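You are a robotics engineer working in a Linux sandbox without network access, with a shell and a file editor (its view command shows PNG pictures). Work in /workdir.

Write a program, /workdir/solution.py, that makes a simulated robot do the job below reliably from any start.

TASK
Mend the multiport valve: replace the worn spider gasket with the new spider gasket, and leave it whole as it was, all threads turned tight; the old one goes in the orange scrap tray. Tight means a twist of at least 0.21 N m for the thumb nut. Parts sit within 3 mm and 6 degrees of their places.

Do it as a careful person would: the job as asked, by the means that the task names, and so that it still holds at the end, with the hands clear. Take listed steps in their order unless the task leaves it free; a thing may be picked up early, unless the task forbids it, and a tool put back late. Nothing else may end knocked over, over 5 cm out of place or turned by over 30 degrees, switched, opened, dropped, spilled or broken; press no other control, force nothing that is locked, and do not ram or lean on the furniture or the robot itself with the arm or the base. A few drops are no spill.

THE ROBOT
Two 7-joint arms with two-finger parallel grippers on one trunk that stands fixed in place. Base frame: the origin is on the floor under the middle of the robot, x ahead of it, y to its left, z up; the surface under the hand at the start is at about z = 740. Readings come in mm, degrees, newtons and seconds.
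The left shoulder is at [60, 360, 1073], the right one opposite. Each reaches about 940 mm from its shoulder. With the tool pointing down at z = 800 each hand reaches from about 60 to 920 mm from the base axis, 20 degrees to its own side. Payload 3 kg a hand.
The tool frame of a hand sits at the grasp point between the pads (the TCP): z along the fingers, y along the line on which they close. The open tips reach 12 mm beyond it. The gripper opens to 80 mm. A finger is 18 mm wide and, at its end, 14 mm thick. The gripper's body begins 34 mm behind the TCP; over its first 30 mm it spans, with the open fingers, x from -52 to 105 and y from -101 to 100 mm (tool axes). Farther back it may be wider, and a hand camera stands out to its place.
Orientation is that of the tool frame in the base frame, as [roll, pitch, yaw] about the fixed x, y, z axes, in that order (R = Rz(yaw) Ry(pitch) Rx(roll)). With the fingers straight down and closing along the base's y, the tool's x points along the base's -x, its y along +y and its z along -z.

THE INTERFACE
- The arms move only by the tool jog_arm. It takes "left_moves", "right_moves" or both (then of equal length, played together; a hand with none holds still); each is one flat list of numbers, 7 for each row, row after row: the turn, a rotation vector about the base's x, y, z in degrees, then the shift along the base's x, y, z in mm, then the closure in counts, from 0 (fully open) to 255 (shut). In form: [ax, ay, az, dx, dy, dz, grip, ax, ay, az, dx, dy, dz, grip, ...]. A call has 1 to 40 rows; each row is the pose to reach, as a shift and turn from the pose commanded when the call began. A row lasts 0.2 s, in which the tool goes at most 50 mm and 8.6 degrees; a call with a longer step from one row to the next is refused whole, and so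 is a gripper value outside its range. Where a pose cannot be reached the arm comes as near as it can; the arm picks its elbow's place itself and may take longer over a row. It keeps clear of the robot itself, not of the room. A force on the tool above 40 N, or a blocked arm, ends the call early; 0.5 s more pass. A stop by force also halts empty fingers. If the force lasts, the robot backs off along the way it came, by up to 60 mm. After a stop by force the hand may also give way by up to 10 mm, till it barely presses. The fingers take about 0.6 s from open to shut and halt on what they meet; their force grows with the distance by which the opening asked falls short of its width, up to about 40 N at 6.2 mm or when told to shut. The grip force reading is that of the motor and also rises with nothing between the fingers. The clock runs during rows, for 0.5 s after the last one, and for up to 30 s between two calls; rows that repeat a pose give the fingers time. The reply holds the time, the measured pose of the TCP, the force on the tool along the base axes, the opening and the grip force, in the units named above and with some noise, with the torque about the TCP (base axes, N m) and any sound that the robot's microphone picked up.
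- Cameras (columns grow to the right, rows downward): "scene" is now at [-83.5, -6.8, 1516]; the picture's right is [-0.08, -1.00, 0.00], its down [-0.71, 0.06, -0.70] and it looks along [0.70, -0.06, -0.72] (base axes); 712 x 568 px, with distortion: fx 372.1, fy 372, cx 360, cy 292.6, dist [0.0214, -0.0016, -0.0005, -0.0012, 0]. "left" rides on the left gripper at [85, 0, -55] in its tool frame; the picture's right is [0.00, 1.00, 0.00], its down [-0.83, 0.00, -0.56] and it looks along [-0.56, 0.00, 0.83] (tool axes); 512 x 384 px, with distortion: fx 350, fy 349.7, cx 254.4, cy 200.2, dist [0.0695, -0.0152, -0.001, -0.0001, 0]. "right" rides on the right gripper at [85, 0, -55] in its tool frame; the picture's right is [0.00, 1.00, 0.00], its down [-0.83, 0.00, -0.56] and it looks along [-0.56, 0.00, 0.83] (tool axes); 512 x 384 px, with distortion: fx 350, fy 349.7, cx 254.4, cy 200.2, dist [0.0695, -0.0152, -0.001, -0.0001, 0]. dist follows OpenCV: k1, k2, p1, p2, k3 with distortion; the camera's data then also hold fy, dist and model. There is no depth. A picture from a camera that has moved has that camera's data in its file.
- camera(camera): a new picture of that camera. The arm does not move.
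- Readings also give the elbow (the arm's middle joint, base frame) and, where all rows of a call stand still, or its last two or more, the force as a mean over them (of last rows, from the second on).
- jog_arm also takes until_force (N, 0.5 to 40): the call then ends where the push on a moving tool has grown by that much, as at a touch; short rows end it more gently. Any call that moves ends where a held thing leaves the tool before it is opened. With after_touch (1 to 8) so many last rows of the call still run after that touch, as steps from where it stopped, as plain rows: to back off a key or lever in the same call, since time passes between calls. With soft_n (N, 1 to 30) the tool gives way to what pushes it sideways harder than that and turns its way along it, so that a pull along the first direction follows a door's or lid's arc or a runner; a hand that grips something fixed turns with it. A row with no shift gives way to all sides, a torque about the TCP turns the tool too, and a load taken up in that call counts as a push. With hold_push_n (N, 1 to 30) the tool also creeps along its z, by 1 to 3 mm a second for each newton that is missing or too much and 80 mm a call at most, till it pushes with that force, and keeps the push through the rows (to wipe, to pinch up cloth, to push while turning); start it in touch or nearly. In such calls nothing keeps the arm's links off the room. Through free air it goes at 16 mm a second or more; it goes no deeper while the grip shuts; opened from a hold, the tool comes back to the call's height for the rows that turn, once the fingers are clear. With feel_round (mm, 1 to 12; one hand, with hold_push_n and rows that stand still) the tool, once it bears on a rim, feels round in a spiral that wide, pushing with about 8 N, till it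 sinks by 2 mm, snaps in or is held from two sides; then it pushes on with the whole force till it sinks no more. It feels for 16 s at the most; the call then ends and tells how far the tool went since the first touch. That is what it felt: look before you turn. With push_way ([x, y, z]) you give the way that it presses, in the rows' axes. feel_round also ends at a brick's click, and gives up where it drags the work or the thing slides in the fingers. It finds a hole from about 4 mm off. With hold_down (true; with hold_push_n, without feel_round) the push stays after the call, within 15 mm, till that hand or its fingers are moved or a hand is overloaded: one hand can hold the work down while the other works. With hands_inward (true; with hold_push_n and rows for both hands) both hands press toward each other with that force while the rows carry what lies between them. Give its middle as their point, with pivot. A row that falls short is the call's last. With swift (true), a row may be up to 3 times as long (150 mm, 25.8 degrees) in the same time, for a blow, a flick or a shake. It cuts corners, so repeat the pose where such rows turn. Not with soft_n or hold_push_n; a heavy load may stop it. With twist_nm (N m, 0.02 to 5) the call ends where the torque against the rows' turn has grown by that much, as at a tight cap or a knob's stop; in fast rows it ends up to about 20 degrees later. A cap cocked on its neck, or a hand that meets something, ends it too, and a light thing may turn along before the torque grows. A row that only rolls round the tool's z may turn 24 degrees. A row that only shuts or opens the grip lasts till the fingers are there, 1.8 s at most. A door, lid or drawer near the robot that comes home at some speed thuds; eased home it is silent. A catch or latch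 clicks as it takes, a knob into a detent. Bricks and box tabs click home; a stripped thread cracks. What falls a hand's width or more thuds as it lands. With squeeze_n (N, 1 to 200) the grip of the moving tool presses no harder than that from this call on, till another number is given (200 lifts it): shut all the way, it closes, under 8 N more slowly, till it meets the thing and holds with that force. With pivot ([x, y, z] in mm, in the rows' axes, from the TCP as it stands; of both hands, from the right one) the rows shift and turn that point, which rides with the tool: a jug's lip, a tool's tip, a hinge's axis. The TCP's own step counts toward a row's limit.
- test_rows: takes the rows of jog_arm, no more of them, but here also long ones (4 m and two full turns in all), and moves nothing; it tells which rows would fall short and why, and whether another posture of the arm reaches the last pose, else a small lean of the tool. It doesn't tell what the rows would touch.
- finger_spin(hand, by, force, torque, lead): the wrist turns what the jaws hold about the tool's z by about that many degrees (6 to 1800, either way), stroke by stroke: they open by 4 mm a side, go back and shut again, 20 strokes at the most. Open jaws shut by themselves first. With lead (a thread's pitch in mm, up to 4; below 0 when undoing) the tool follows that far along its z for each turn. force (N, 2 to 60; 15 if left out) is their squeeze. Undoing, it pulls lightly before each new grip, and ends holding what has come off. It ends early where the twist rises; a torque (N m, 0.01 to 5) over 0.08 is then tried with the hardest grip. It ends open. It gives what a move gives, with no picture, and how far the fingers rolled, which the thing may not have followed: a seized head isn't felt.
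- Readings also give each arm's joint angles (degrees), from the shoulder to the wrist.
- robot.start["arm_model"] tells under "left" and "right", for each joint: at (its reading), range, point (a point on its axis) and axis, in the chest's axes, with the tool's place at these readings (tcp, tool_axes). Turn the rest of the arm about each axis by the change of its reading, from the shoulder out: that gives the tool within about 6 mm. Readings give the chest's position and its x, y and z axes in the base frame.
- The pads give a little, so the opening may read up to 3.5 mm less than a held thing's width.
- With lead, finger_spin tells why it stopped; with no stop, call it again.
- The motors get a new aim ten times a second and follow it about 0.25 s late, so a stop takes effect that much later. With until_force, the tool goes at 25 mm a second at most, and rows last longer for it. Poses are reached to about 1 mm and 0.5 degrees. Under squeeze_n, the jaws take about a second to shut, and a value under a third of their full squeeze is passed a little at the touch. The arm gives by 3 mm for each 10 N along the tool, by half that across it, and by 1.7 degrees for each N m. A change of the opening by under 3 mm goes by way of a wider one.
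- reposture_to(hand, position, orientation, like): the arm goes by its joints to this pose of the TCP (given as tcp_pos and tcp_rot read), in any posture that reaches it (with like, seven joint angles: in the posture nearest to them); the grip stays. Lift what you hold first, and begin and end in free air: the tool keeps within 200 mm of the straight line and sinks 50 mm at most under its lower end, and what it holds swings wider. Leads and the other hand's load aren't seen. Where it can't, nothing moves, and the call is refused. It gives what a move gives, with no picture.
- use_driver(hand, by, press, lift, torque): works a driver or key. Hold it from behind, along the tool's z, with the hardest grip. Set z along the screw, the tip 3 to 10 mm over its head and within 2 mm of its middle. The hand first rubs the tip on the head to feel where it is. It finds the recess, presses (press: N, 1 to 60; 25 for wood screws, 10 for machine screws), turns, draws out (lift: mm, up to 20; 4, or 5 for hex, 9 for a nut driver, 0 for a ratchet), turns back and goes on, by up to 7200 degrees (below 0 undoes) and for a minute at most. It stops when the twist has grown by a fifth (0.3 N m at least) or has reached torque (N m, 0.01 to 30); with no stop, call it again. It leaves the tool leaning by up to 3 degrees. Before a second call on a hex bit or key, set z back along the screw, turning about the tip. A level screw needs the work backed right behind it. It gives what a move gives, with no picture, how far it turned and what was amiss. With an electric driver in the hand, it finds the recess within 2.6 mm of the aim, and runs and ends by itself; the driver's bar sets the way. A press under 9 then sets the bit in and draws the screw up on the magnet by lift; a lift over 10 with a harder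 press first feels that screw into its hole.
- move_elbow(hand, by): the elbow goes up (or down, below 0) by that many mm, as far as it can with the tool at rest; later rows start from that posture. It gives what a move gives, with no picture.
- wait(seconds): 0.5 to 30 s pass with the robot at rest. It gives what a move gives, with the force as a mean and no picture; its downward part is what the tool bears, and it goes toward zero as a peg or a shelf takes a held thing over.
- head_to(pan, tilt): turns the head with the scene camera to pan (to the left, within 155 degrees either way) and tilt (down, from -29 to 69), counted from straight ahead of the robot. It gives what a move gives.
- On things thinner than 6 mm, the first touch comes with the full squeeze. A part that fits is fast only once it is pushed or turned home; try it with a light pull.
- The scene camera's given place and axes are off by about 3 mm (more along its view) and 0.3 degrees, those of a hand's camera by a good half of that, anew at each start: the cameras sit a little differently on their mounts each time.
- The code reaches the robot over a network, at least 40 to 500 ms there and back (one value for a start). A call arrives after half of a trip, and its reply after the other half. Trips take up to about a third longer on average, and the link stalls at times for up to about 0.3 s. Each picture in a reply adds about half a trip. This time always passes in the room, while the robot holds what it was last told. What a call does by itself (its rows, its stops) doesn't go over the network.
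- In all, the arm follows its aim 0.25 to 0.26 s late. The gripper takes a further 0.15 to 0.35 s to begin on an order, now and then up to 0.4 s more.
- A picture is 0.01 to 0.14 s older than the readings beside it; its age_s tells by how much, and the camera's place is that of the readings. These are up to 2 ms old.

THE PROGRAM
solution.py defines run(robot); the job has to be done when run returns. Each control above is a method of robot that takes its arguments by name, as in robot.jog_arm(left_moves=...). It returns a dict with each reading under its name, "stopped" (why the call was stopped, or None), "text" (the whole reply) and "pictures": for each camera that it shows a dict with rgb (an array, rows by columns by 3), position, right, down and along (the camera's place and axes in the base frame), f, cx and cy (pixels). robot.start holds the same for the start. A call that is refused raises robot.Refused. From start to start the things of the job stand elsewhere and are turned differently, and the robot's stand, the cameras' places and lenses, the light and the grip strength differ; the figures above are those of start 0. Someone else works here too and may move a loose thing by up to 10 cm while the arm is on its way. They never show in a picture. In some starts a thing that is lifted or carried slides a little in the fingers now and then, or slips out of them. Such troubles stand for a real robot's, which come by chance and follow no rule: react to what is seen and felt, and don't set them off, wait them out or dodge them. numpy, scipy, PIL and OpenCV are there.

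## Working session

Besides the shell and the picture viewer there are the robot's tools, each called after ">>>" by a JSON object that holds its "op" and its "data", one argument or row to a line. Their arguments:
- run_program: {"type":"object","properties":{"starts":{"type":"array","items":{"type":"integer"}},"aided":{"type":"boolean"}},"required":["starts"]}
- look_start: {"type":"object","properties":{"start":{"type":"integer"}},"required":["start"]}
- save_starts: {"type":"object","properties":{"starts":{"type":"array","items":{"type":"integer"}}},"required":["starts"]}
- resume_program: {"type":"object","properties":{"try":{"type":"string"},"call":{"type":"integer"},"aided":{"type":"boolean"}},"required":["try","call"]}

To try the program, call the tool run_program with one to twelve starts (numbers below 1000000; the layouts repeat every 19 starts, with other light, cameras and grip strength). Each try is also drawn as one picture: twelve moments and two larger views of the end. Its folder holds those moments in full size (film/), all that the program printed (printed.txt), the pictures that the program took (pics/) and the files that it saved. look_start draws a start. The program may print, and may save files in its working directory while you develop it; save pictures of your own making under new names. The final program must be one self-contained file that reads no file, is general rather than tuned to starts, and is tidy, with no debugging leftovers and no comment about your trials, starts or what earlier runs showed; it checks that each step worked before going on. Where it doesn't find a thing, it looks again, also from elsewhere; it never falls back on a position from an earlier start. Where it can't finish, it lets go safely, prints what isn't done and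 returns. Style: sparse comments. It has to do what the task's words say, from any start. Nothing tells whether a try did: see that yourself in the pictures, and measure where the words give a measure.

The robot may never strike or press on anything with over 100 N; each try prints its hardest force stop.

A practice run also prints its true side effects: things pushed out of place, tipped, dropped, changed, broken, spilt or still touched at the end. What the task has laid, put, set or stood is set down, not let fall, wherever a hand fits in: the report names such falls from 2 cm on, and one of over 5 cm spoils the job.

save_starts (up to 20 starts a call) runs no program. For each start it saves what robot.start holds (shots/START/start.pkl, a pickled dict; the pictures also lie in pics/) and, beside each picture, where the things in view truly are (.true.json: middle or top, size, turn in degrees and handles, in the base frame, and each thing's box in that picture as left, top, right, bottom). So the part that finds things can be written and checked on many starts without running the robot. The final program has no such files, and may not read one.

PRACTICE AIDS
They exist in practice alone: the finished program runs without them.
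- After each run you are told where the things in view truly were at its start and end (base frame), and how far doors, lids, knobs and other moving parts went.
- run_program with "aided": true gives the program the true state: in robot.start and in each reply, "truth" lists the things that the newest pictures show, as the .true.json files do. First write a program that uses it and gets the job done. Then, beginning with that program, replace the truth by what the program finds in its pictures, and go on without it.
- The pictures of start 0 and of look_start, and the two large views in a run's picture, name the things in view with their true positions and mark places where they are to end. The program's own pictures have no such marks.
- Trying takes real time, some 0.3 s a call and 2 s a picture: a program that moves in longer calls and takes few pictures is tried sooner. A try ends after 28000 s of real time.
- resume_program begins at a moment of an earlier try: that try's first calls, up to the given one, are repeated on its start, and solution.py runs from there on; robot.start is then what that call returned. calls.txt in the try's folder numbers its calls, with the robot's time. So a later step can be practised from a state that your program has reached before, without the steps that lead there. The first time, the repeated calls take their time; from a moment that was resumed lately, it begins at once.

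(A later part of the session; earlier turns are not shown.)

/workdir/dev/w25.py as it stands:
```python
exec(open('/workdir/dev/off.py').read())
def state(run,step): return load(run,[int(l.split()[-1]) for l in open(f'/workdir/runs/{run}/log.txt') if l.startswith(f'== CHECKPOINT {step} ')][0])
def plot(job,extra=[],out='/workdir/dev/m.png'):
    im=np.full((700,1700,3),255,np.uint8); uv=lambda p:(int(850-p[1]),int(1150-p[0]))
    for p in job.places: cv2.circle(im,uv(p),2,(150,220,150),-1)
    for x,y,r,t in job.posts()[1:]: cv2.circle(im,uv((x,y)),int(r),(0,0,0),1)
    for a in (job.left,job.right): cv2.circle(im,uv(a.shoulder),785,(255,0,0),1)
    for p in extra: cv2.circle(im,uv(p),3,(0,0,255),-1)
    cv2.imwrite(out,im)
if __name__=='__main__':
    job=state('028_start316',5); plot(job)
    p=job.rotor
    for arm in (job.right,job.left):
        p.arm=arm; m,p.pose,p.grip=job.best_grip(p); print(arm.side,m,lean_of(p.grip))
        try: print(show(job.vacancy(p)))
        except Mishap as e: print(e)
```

>>> {"op": "run_program", "data": {
  "starts": [703,704,705,707,708,709,710,711],
  "aided": true
}}

```text
start 703: the program ran to its end; ended at 1005 s after 386 calls; force stops 0; side effects: none; picture: runs/041_start703/film.png
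truly, at the start (base frame, mm): new spider gasket middle [660.0, -497.0, 763.0], turned -120.0 degrees; valve cover middle [696.0, -110.0, 851.0], turned -90.0 degrees; valve handle middle [644.0, -110.0, 887.0], turned -90.0 degrees; thumb nut middle [772.0, -110.0, 853.0], turned -90.0 degrees; thumb nut middle [627.0, -35.0, 853.0], turned -90.0 degrees; thumb nut middle [627.0, -186.0, 853.0], turned -90.0 degrees; scrap top [700.0, 290.0, 744.0], turned -90.0 degrees; orange scrap tray middle [700.0, 290.0, 752.0], turned -90.0 degrees
truly, at the end (base frame, mm): new spider gasket middle [660.0, -497.0, 763.0], turned -120.0 degrees; valve rotor middle [845.0, -293.0, 771.0], turned 141.0 degrees; coil spring middle [851.0, -280.0, 759.0], turned -145.0 degrees; valve cover middle [777.0, -701.0, 763.0], turned -90.0 degrees; valve handle middle [667.0, -365.0, 752.0], turned -99.0 degrees; thumb nut middle [638.0, 70.0, 757.0], turned 140.0 degrees; thumb nut middle [636.0, -306.0, 753.0], turned 167.0 degrees; worn spider gasket middle [681.0, -110.0, 804.0], turned -90.0 degrees; scrap top [700.0, 290.0, 744.0], turned -90.0 degrees; gasket board middle [659.0, -496.0, 750.0], turned -120.0 degrees
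RECOVERED 0 77
RECOVERED 1 29
Trouble: the fingers have missed the rotor.
Trouble: the fingers have missed the rotor.
Trouble: the fingers have missed the rotor.
Trouble: the fingers have missed the rotor.
Trouble: the fingers have missed the rotor.
Trouble: the fingers have missed the rotor.
Trouble: the fingers have missed the rotor.
Trouble: the fingers have missed the rotor.
LOST 2 the trouble keeps coming back

start 704: the program ran to its end; ended at 768 s after 279 calls; force stops 0; side effects: none; picture: runs/041_start704/film.png
truly, at the start (base frame, mm): new spider gasket middle [686.0, -444.0, 763.0], turned -90.0 degrees; valve cover middle [696.0, -60.0, 851.0], turned -90.0 degrees; valve handle middle [644.0, -60.0, 887.0], turned -90.0 degrees; thumb nut middle [772.0, -60.0, 853.0], turned -90.0 degrees; thumb nut middle [627.0, 15.0, 853.0], turned -90.0 degrees; thumb nut middle [627.0, -136.0, 853.0], turned -90.0 degrees; scrap top [700.0, 340.0, 744.0], turned -90.0 degrees
truly, at the end (base frame, mm): new spider gasket middle [686.0, -444.0, 763.0], turned -90.0 degrees; valve rotor middle [681.0, -60.0, 849.0], turned -90.0 degrees; coil spring middle [682.0, -60.0, 831.0], turned 4.0 degrees; valve cover middle [737.0, -671.0, 763.0], turned -90.0 degrees; valve handle middle [591.0, -617.0, 752.0], turned 0.0 degrees; thumb nut middle [855.0, -336.0, 757.0], turned -41.0 degrees; thumb nut middle [651.0, 121.0, 757.0], turned 139.0 degrees; thumb nut middle [626.0, -248.0, 753.0], turned 118.0 degrees; scrap top [700.0, 340.0, 744.0], turned -90.0 degrees
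RECOVERED 0 48
RECOVERED 1 27
RECOVERED 2 24
RECOVERED 3 27

start 705: the program ran to its end; ended at 985 s after 295 calls; force stops 0; side effects: none; picture: runs/041_start705/film.png
truly, at the start (base frame, mm): new spider gasket middle [840.0, -532.0, 763.0], turned -65.0 degrees; valve cover middle [746.0, -110.0, 851.0], turned -90.0 degrees; valve handle middle [694.0, -110.0, 887.0], turned -90.0 degrees; thumb nut middle [822.0, -110.0, 853.0], turned -90.0 degrees; thumb nut middle [677.0, -35.0, 853.0], turned -90.0 degrees; thumb nut middle [677.0, -185.0, 853.0], turned -90.0 degrees; scrap top [750.0, 290.0, 744.0], turned -90.0 degrees
truly, at the end (base frame, mm): new spider gasket middle [840.0, -532.0, 763.0], turned -65.0 degrees; valve rotor middle [731.0, -110.0, 849.0], turned -90.0 degrees; coil spring middle [731.0, -110.0, 831.0], turned -90.0 degrees; valve cover middle [639.0, -334.0, 767.0], turned 166.0 degrees; valve handle middle [805.0, -349.0, 752.0], turned -90.0 degrees; thumb nut middle [819.0, -321.0, 757.0], turned -107.0 degrees; thumb nut middle [701.0, 70.0, 757.0], turned 140.0 degrees; scrap top [750.0, 290.0, 744.0], turned -90.0 degrees
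RECOVERED 0 52
LOST 1 the cover is not found

start 707: the program crashed; ended at 381 s after 131 calls; force stops 0; side effects: none; picture: runs/041_start707/film.png
truly, at the start (base frame, mm): new spider gasket middle [814.0, -385.0, 763.0], turned -103.0 degrees; valve cover middle [796.0, -110.0, 851.0], turned -90.0 degrees; valve handle middle [744.0, -110.0, 887.0], turned -90.0 degrees; thumb nut middle [872.0, -110.0, 853.0], turned -90.0 degrees; thumb nut middle [727.0, -35.0, 853.0], turned -90.0 degrees; thumb nut middle [727.0, -186.0, 853.0], turned -90.0 degrees; scrap top [800.0, 290.0, 744.0], turned -90.0 degrees; orange scrap tray middle [800.0, 290.0, 752.0], turned -90.0 degrees
truly, at the end (base frame, mm): new spider gasket middle [814.0, -385.0, 763.0], turned -103.0 degrees; valve rotor middle [780.0, -111.0, 849.0], turned -90.0 degrees; valve cover middle [796.0, -110.0, 851.0], turned -90.0 degrees; valve handle middle [670.0, -316.0, 752.0], turned -1.0 degrees; thumb nut middle [916.0, -204.0, 753.0], turned -112.0 degrees; thumb nut middle [727.0, -35.0, 853.0], turned -90.0 degrees; thumb nut middle [727.0, -186.0, 853.0], turned -90.0 degrees; scrap top [800.0, 290.0, 744.0], turned -90.0 degrees; gasket board middle [814.0, -385.0, 750.0], turned -103.0 degrees; leaflet middle [1051.0, -87.0, 873.0], turned -84.0 degrees
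Trouble: the thumb nut 1 has slipped out.
Trouble: the hands cannot get at the thumb nut 1.
Trouble: the hands cannot get at the thumb nut 1.
Trouble: the hands cannot get at the thumb nut 1.
Trouble: the hands cannot get at the thumb nut 1.
Trouble: the hands cannot get at the thumb nut 1.
Trouble: the hands cannot get at the thumb nut 1.
Trouble: the hands cannot get at the thumb nut 1.
Traceback (most recent call last):
  File "solution.py", line 1739, in run
    for step in steps[:STEP]: job.persist(8,job.attempt,*step)
                              ~~~~~~~~~~~^^^^^^^^^^^^^^^^^^^^^
  File "solution.py", line 1725, in _pe
    return _persist(s,tries,action,*a)
  File "solution.py", line 1588, in persist
    raise Impasse('the trouble keeps coming back')
<run_path>.Impasse: the trouble keeps coming back

start 708: the program ran to its end; ended at 1132 s after 310 calls; force stops 0; side effects: none; picture: runs/041_start708/film.png
truly, at the start (base frame, mm): new spider gasket middle [797.0, -276.0, 763.0], turned -82.0 degrees; valve cover middle [797.0, 40.0, 851.0], turned -90.0 degrees; valve handle middle [744.0, 40.0, 887.0], turned -90.0 degrees; thumb nut middle [872.0, 40.0, 853.0], turned -90.0 degrees; thumb nut middle [727.0, 115.0, 853.0], turned -90.0 degrees; thumb nut middle [727.0, -36.0, 853.0], turned -90.0 degrees; scrap top [800.0, 440.0, 744.0], turned -90.0 degrees
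truly, at the end (base frame, mm): new spider gasket middle [797.0, -276.0, 763.0], turned -82.0 degrees; valve rotor middle [779.0, 40.0, 849.0], turned -90.0 degrees; coil spring middle [779.0, 40.0, 831.0], turned -90.0 degrees; valve cover middle [839.0, 299.0, 765.0], turned 68.0 degrees; valve handle middle [711.0, 722.0, 752.0], turned -91.0 degrees; thumb nut middle [690.0, 209.0, 757.0], turned 168.0 degrees; thumb nut middle [728.0, -134.0, 757.0], turned 140.0 degrees
Trouble: the thumb nut 1 has not come down where it should.
RECOVERED 0 23
LOST 1 the cover is not found

start 709: the program ran to its end; ended at 820 s after 299 calls; force stops 0; side effects: none; picture: runs/041_start709/film.png
truly, at the start (base frame, mm): new spider gasket middle [837.0, -289.0, 763.0], turned -104.0 degrees; valve cover middle [697.0, 40.0, 851.0], turned -90.0 degrees; valve handle middle [644.0, 40.0, 887.0], turned -90.0 degrees; thumb nut middle [772.0, 40.0, 853.0], turned -90.0 degrees; thumb nut middle [627.0, 115.0, 853.0], turned -90.0 degrees; thumb nut middle [627.0, -36.0, 853.0], turned -90.0 degrees; scrap top [700.0, 440.0, 744.0], turned -90.0 degrees
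truly, at the end (base frame, mm): new spider gasket middle [837.0, -289.0, 763.0], turned -104.0 degrees; valve rotor middle [679.0, 39.0, 849.0], turned -90.0 degrees; coil spring middle [679.0, 39.0, 831.0], turned -144.0 degrees; valve cover middle [635.0, 254.0, 763.0], turned -87.0 degrees; valve handle middle [773.0, 163.0, 752.0], turned -106.0 degrees; thumb nut middle [819.0, 333.0, 757.0], turned -99.0 degrees; thumb nut middle [727.0, 312.0, 753.0], turned 164.0 degrees; thumb nut middle [648.0, -142.0, 757.0], turned 136.0 degrees; worn spider gasket middle [681.0, 40.0, 804.0], turned -90.0 degrees
RECOVERED 0 49
RECOVERED 1 47
RECOVERED 2 25
RECOVERED 3 30

start 710: the program ran to its end; ended at 923 s after 243 calls; force stops 0; side effects: mv lid on the floor; picture: runs/041_start710/film.png
truly, at the start (base frame, mm): new spider gasket middle [688.0, -323.0, 763.0], turned -115.0 degrees; valve cover middle [747.0, 40.0, 851.0], turned -90.0 degrees; valve handle middle [694.0, 40.0, 887.0], turned -90.0 degrees; thumb nut middle [822.0, 40.0, 853.0], turned -90.0 degrees; thumb nut middle [677.0, 115.0, 853.0], turned -90.0 degrees; thumb nut middle [677.0, -36.0, 853.0], turned -90.0 degrees; scrap top [750.0, 440.0, 744.0], turned -90.0 degrees; gasket board middle [688.0, -322.0, 750.0], turned -115.0 degrees; orange scrap tray middle [750.0, 440.0, 752.0], turned -90.0 degrees; leaflet middle [991.0, -67.0, 873.0], turned -101.0 degrees
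truly, at the end (base frame, mm): new spider gasket middle [688.0, -323.0, 763.0], turned -115.0 degrees; valve rotor middle [730.0, 39.0, 849.0], turned -90.0 degrees; coil spring middle [730.0, 39.0, 831.0], turned -90.0 degrees; valve cover middle [606.0, 552.0, 23.0], turned 2.0 degrees; thumb nut middle [829.0, 219.0, 757.0], turned 91.0 degrees; thumb nut middle [659.0, -131.0, 757.0], turned -135.0 degrees; thumb nut middle [729.0, -153.0, 757.0], turned 137.0 degrees; scrap top [750.0, 440.0, 744.0], turned -90.0 degrees
LOST 0 the cover is not found

start 711: the program ran to its end; ended at 837 s after 327 calls; force stops 0; side effects: none; picture: runs/041_start711/film.png
truly, at the start (base frame, mm): new spider gasket middle [737.0, -301.0, 763.0], turned -76.0 degrees; valve cover middle [696.0, -10.0, 851.0], turned -90.0 degrees; valve handle middle [644.0, -10.0, 887.0], turned -90.0 degrees; thumb nut middle [772.0, -10.0, 853.0], turned -90.0 degrees; thumb nut middle [627.0, 65.0, 853.0], turned -90.0 degrees; thumb nut middle [627.0, -86.0, 853.0], turned -90.0 degrees; scrap top [700.0, 390.0, 744.0], turned -90.0 degrees; orange scrap tray middle [700.0, 390.0, 752.0], turned -90.0 degrees; gasket board middle [736.0, -301.0, 750.0], turned -76.0 degrees
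truly, at the end (base frame, mm): new spider gasket middle [736.0, -302.0, 763.0], turned -76.0 degrees; valve rotor middle [681.0, -11.0, 849.0], turned -90.0 degrees; coil spring middle [681.0, -11.0, 831.0], turned -108.0 degrees; valve cover middle [788.0, -531.0, 763.0], turned -90.0 degrees; valve handle middle [725.0, -711.0, 752.0], turned -90.0 degrees; thumb nut middle [627.0, -207.0, 753.0], turned -178.0 degrees; thumb nut middle [640.0, 170.0, 757.0], turned 139.0 degrees; thumb nut middle [649.0, -440.0, 757.0], turned 77.0 degrees; scrap top [700.0, 390.0, 744.0], turned -90.0 degrees
RECOVERED 0 25
RECOVERED 1 47
Trouble: the rotor has slipped out.
RECOVERED 2 70
RECOVERED 3 34
```

```bash
cd /workdir && cp old/solution_033.py solution.py; grep -n -B8 -A42 "MISHAP in" runs/041_start707/log.txt | head -70 | grep -v "  pair" | cut -c1-230; ls runs/041_start707/*.pkl; cat dev/w37.py
```

```text
90-#70 209.8 jog right_m=13,swift=True p[872.2 -110.3 867.4] r[179.9 -30.2 50.2] F[1.1 2.9 0.7] Mz0.01 w28.3 g42.7 J[-10 71 44] j7 -208.6
91-#71 213.9 jog right_m=13,swift=True p[872.2 -110.3 867.7] r[179.9 -29.8 50.3] F[0.8 2.8 0.1] Mz0.01 w29.1 g43.4 J[-10 71 44] j7 -208.8
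92-#72 215.9 jog right_m=5,swift=True p[872.2 -110.7 867.5] r[-179.8 -30.1 30.1] F[-0.4 2.4 0.7] Mz0.02 w28.3 g43.4 J[-4 65 32] j7 -180.7
93-#73 217.3 jog right_m=4,until_f=10 p[872.4 -111.6 873.5] r[-179.9 -30.1 30.1] F[0.2 -0.2 -1.2] Mz-0.01 w28.3 g42.9 J[-5 64 32] j7 -180.8
94-#74 218.5 jog right_m=3,until_f=15 p[872.1 -111.5 887.4] r[-179.9 -30.0 30.1] F[0.6 -0.1 -0.8] Mz-0.04 w28.3 g42.7 J[-5 63 32] j7 -180.8
95-== set_down
96-#75 221.9 jog right_m=40 p[830.2 -223.9 885.0] r[179.9 -18.8 30.2] F[0.1 -1.3 0.1] Mz0.02 w0.0 g24.8 J[-17 53 35] j7 -186.4
97-     >> heard: thud | stopped in row 14 (right hand): the held thing left the tool; the commanded pose is now the measured one
98:!! MISHAP in set_down the thumb nut 1 has slipped out
99-PRINT Trouble: the thumb nut 1 has slipped out.
100-== free_hand
101-#76 223.3 jog right_m=2 p[829.8 -221.1 885.2] r[179.9 -18.9 30.3] F[0.2 0.0 -1.1] Mz0.01 w13.9 g0.1 J[-17 53 35] j7 -186.4
102-#77 224.4 jog right_m=3 p[830.6 -222.1 914.5] r[179.9 -18.8 30.3] F[0.5 -0.5 0.2] Mz-0.02 w13.9 g0.0 J[-18 50 36] j7 -186.9
103-== rescue thumb nut 1
104-== find thumb nut 1
105-#78 227.2 jog right_m=8 p[808.1 -227.7 1029.8] r[-179.7 -30.3 10.1] F[-0.6 -0.3 0.1] Mz0.0 w79.7 g0.2 J[-19 32 33] j7 -161.5
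106-#79 227.2 cam camera=right
107--- sightings [ 727. -187.  856.] t2 q1.00; [ 726. -187.  854.] t2 q1.00; [ 724. -186.  865.] t38 q1.00; [ 725. -186.  866.] t37 q1.00; [ 916. -205.  750.] t71 q0.99;
108-#80 236.7 jog right_m=34 p[839.0 -215.7 935.5] r[180.0 -0.2 -169.6] F[0.2 -0.1 0.1] Mz-0.04 w79.7 g0.1 J[8 59 4] j7 1.4
109-#81 236.7 cam camera=right
116--- found thumb nut 1 [ 930.14 -198.43  749.65] yaw -160.1 tilt 72.2 axis [-0.87 -0.38  0.31]  | est-true [-0.72 -0.84  1.84] dyaw 11.9 true [916.0, -204.0, 753.0] yaw -22.0 tilt 74
117-#82 238.9 jog right_m=7 p[769.2 -382.1 911.2] r[-179.9 -0.1 178.3] F[0.6 0.4 0.3] Mz-0.01 w79.7 g0.1 J[-3 38 1] j7 0.4
118-#83 238.9 cam camera=right
119--- spot new gasket [ 813.22 -385.58  760.79] yaw 59.3 tilt 0.1 q [0.97 0.23 0.2  0.2 ]
120--- lies_at thumb nut 1 False [-25.13 101.89 -93.64] yaw -0.0 tilt 72.2 q 0.2  | est-true [-0.72 -0.84  1.84] dyaw 11.9 true [916.0, -204.0, 753.0] yaw -22.0 tilt 74
121--- lies_at thumb nut 1 False [0. 0. 0.] yaw -0.0 tilt 72.2 q 0.2  | est-true [-0.72 -0.84  1.84] dyaw 11.9 true [916.0, -204.0, 753.0] yaw -22.0 tilt 74
122--- option right None
123--- option left None
124--- option right None
125--- option left None
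126--- option right None
127--- option left None
128:!! MISHAP in rescue the hands cannot get at the thumb nut 1
129-PRINT Trouble: the hands cannot get at the thumb nut 1.
130-== free_hand
131-#84 241.5 jog right_m=2 p[769.2 -381.9 911.0] r[-179.9 -0.1 178.3] F[0.1 0.4 0.3] Mz0.02 w79.7 g0.0 J[-3 38 1] j7 0.4
132-#85 242.6 jog right_m=3 p[768.8 -382.0 940.2] r[-179.9 -0.1 178.3] F[0.1 0.1 -0.2] Mz0.01 w79.7 g0.0 J[-3 36 1] j7 0.4
133-== rescue thumb nut 1
134-== find thumb nut 1
135-#86 250.5 jog right_m=36 p[912.0 -199.8 1029.0] r[-179.9 -30.0 10.9] F[0.5 -0.3 0.4] Mz0.01 w79.7 g0.1 J[-6 54 29] j7 -168.4
136-#87 250.5 cam camera=right
137--- sightings [ 915. -205.  744.] t71 q0.97; [ 915. -205.  745.] t70 q0.97; [ 916. -204.  751.] t72 q0.91; [ 916. -204.  750.] t71 q0.91; [ 917. -203.  762.] t73 q0.78;
138-#88 259.8 jog right_m=34 p[838.5 -216.0 929.0] r[-179.9 -0.3 -169.6] F[0.0 0.3 0.8] Mz0.01 w79.7 g0.1 J[9 59 3] j7 1.1
139-#89 259.8 cam camera=right
146--- found thumb nut 1 [ 931.42 -198.45  747.83] yaw -163.9 tilt 72.4 axis [-0.88 -0.37  0.3 ]  | est-true [ 0.48 -0.73 -0.03] dyaw 8.1 true [916.0, -204.0, 753.0] yaw -22.0 tilt 74
147-#90 262.1 jog right_m=7 p[768.6 -381.2 911.1] r[-179.8 -0.2 178.4] F[0.3 -0.2 -0.1] Mz-0.01 w79.7 g0.1 J[-2 38 0] j7 0.0
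148-#91 262.1 cam camera=right
149--- spot new gasket [ 813.48 -385.6   760.86] yaw 59.3 tilt 0.0 q [0.97 0.23 0.21 0.19]
150--- lies_at thumb nut 1 False [-32.97 100.4  -95.46] yaw -0.0 tilt 72.4 q 0.19  | est-true [ 0.48 -0.73 -0.03] dyaw 8.1 true [916.0, -204.0, 753.0] yaw -22.0 tilt 74
151--- lies_at thumb nut 1 False [ 0. -0.  0.] yaw -0.0 tilt 72.4 q 0.19  | est-true [ 0.48 -0.73 -0.03] dyaw 8.1 true [916.0, -204.0, 753.0] yaw -22.0 tilt 74
152--- option right None
153--- option left None
154--- option right None
155--- option left None
156--- option right None
157--- option left None
158:!! MISHAP in rescue the hands cannot get at the thumb nut 1
159-PRINT Trouble: the hands cannot get at the thumb nut 1.
runs/041_start707/state27.pkl
runs/041_start707/state38.pkl
exec(open('/workdir/dev/w35.py').read().split("if __name__==")[0])
import re
def drops():
    for d in sorted(glob.glob('/workdir/runs/02[678]*')+glob.glob('/workdir/runs/03*')):
        if not os.path.exists(d+'/log.txt'): continue
        cp=None; pend=None
        for l in open(d+'/log.txt'):
            if l.startswith('== CHECKPOINT'): cp=int(l.split()[-1])
            m=re.match(r'PRINT Trouble: the (.*) has slipped out',l)
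            if m: pend=m[1]
            m=re.match(r'-- found (.*?) \[(.*?)\] yaw (\S+) tilt (\S+) axis \[(.*?)\]',l)
            if m and pend:
                t=re.search(r'true \[.*tilt (\S+)',l)
                T=posed(np.array(m[2].split(),float),np.array(m[5].split(),float),0)
                T=min(turned(T,range(360)),key=lambda P:abs(wrap(yaw_of(P)-float(m[3]))))
                yield os.path.basename(d),cp,pend,T,t and t[1]; pend=None
            if 'is not found' in l and pend: yield os.path.basename(d),cp,pend,None,None; pend=None
if __name__=='__main__':
  n=0
  for run,cp,name,T,tt in drops():
    n+=1
    if T is None: print(run,name,'NOT FOUND'); continue
    try: job=patch(load(run,cp))
    except Exception as e: print(run,'noload'); continue
    part=job.steps[0][1]; part.pose=T; part.fitted=False
    k=[sum(1 for _ in zip(range(5),job.pickups(a,part))) for a in (job.left,job.right)]
    if sum(k)<3 or name=='handle': print(run,cp,name,(part.middle(T)-job.valve[:3,3]).round(),'tilt',round(tilt_of(T)),tt,k,'V',job.valve[:2,3].round())
  print(n)
```

```bash
cd /workdir && cat dev/w35.py | head -40; sed -i "s#glob.glob('/workdir/runs/03\*')#glob.glob('/workdir/runs/03[0-3]*')+glob.glob('/workdir/runs/04*')#" dev/w37.py; timeout 550 python3 dev/w37.py; grep -l "slipped out" runs/0{27,28,29,30,31,32,33}*/printed.txt | while read f; do echo $f $(grep -c FUMBLE $(dirname $f)/log.txt) $(grep "slipped out\|Stopped" $f | cut -c1-60 | sed 's/Trouble: the//;s/has slipped out//'); done
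```

```text
exec(open('/workdir/dev/w25.py').read().split('if __name__')[0])
import os
FULL=HAND; OLD=HAND[HAND[:,2]>-90]
def patch(job):
    for t in job.things:
        if isinstance(t,Part): t.radius=t.posts[0][2]; t.balked=[]
    if isinstance(job.brink,np.ndarray):
        from scipy.interpolate import NearestNDInterpolator
        f=NearestNDInterpolator(job.places[:,:2],job.brink); job.brink=lambda p: f(np.atleast_2d(p))
    return job
if __name__=='__main__':
  for run in sorted(os.path.basename(r) for r in glob.glob('/workdir/runs/029*')):
    for step in range(14):
        job=patch(state(run,step)); part=job.steps[0][1]; r=[]
        if step>6: part.goal=part.seat
        for HAND in (OLD,FULL):
            m,P,g=job.best_grip(part); x=(round(m,1),round(lean_of(g)))
            if isinstance(part,Nut) and part.fitted: x+=tuple(np.round(job.swing(part.arm,(P@g)[:3,3],lean_of(g))))
            r.append(x)
        if r[0]!=r[1]: print(run,step,part.name,r)
  job=patch(state('030_start503',5)); p=job.rotor; p.fitted=False; p.pose=posed((731.7,-344.2,771.3),(0.03,-0.04,1)); trial(job,p)
  job=patch(state('030_start507',1)); p=job.nuts[0]; p.fitted=False; p.pose=posed((731,-312.5,749.5),(0.19,0.93,0.31))
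  for d in range(3):
      t=trial(job,p,d)
      if t is None or t<20: break
026_start22 594 handle [  4. 326.  16.] tilt 41 90 [0, 0] V [ 680. -109.]
026_start24 26 handle [-56. 589.  12.] tilt 1 0 [5, 0] V [780.  39.]
026_start32 39 thumb nut 1 [136. -33.  12.] tilt 71 75 [0, 0] V [ 779. -110.]
027_start129 215 thumb nut 3 [  87. -242.   17.] tilt 84 None [0, 0] V [ 729. -110.]
028_start304 495 handle [-38.   0. 140.] tilt 31 32 [5, 5] V [ 679. -110.]
028_start306 27 handle [-63. 206.  12.] tilt 0 0 [5, 5] V [ 731. -110.]
028_start308 cover NOT FOUND
028_start309 627 handle [-27. 147.  12.] tilt 1 0 [5, 0] V [779.  40.]
028_start311 133 thumb nut 3 [ 117. -119.   14.] tilt 73 75 [0, 0] V [730.  40.]
028_start316 27 handle [-118.  164.   13.] tilt 3 0 [5, 5] V [779. -60.]
028_start317 27 handle [-101. -356.   13.] tilt 1 0 [0, 5] V [ 781. -111.]
028_start318 thumb nut 2 NOT FOUND
028_start319 540 handle [-116. -223.   12.] tilt 1 0 [0, 5] V [ 729. -110.]
028_start319 540 handle [-118. -204.   12.] tilt 3 0 [0, 5] V [ 729. -110.]
030_start497 handle NOT FOUND
030_start499 26 handle [-65. 676.  14.] tilt 2 0 [5, 0] V [780.  39.]
030_start501 cover NOT FOUND
030_start504 cover NOT FOUND
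030_start505 27 handle [ -13. -228.   12.] tilt 1 0 [1, 5] V [679. -60.]
030_start505 27 handle [  41. -610.   12.] tilt 6 0 [0, 5] V [679. -60.]
030_start506 27 handle [-100. -107.    8.] tilt 17 90 [0, 4] V [781. -60.]
030_start506 27 handle [ -98. -111.    9.] tilt 7 180 [5, 5] V [781. -60.]
030_start510 27 handle [  68. -181.   12.] tilt 2 0 [0, 5] V [ 730. -110.]
032_start614 348 handle [ 25. 127.   9.] tilt 10 None [0, 0] V [680.  40.]
041_start707 38 thumb nut 1 [153. -94.  47.] tilt 72 74 [0, 0] V [ 780. -111.]
132
runs/027_start114/printed.txt 0 rotor . rotor .
runs/027_start121/printed.txt 0 thumb nut 2 . rotor .
runs/027_start126/printed.txt 0 rotor . thumb nut 2 .
runs/027_start129/printed.txt 0 thumb nut 3 . Stopped: the trouble keeps coming back. Not done: put on the
runs/027_start130/printed.txt 0 rotor .
runs/027_start132/printed.txt 0 thumb nut 2 .
runs/028_start304/printed.txt 10 cover . worn gasket . new gasket . new gasket . cover . thumb nut 2 . handle .
runs/028_start305/printed.txt 2 thumb nut 1 . thumb nut 3 . cover . new gasket . cover .
runs/028_start306/printed.txt 5 handle . worn gasket . Stopped: the trouble keeps coming back. Not done: scrap the
runs/028_start308/printed.txt 4 thumb nut 2 . thumb nut 3 . thumb nut 3 . cover . cover . Stopped: the cover is not found. Not done: take off the cove
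runs/028_start309/printed.txt 7 cover . cover . thumb nut 3 . thumb nut 1 . thumb nut 1 . handle . Stopped: the trouble keeps coming back. Not done: put on the
runs/028_start310/printed.txt 5 thumb nut 3 . thumb nut 3 . cover . rotor .
runs/028_start311/printed.txt 1 thumb nut 3 . Stopped: the trouble keeps coming back. Not done: take off t
runs/028_start312/printed.txt 4 new gasket . new gasket .
runs/028_start316/printed.txt 5 handle . thumb nut 1 . Stopped: the trouble keeps coming back. Not done: take off t
runs/028_start317/printed.txt 6 handle . thumb nut 2 . thumb nut 3 . thumb nut 1 .
runs/028_start318/printed.txt 1 thumb nut 2 . Stopped: the thumb nut 2 is not found. Not done: take off th
runs/028_start319/printed.txt 7 thumb nut 2 . cover . thumb nut 3 . thumb nut 1 . thumb nut 1 . thumb nut 1 . handle . handle .
runs/030_start494/printed.txt 6 thumb nut 3 . thumb nut 3 . rotor . rotor . thumb nut 1 . thumb nut 1 .
runs/030_start497/printed.txt 1 handle . Stopped: the handle is not found. Not done: take off the han
runs/030_start498/printed.txt 3 worn gasket . thumb nut 1 . thumb nut 1 .
runs/030_start499/printed.txt 5 handle . thumb nut 1 . new gasket . rotor . cover .
runs/030_start501/printed.txt 7 thumb nut 3 . thumb nut 3 . cover . rotor . new gasket . new gasket . cover . Stopped: the cover is not found. Not done: put on the cover,
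runs/030_start503/printed.txt 4 thumb nut 2 . thumb nut 2 . rotor . rotor . Stopped: the trouble keeps coming back. Not done: take off t
runs/030_start504/printed.txt 4 cover . Stopped: the cover is not found. Not done: put on the cover,
runs/030_start505/printed.txt 9 handle . handle . thumb nut 1 . rotor . worn gasket . cover . cover . thumb nut 3 . thumb nut 3 .
runs/030_start506/printed.txt 6 handle . handle . thumb nut 3 . thumb nut 3 . cover . cover . cover . Stopped: the trouble keeps coming back. Not done: take off t
runs/030_start507/printed.txt 3 thumb nut 1 . thumb nut 1 . Stopped: the trouble keeps coming back. Not done: take off t
runs/030_start510/printed.txt 4 handle . thumb nut 1 .
runs/030_start512/printed.txt 2 rotor . rotor .
runs/032_start612/printed.txt 0 new gasket . new gasket .
runs/032_start614/printed.txt 0 thumb nut 3 . handle . Stopped: the trouble keeps coming back. Not done: put on the
runs/033_start711/printed.txt thumb nut 1 .grep: runs/033_start711/log.txt: No such file or directory
```

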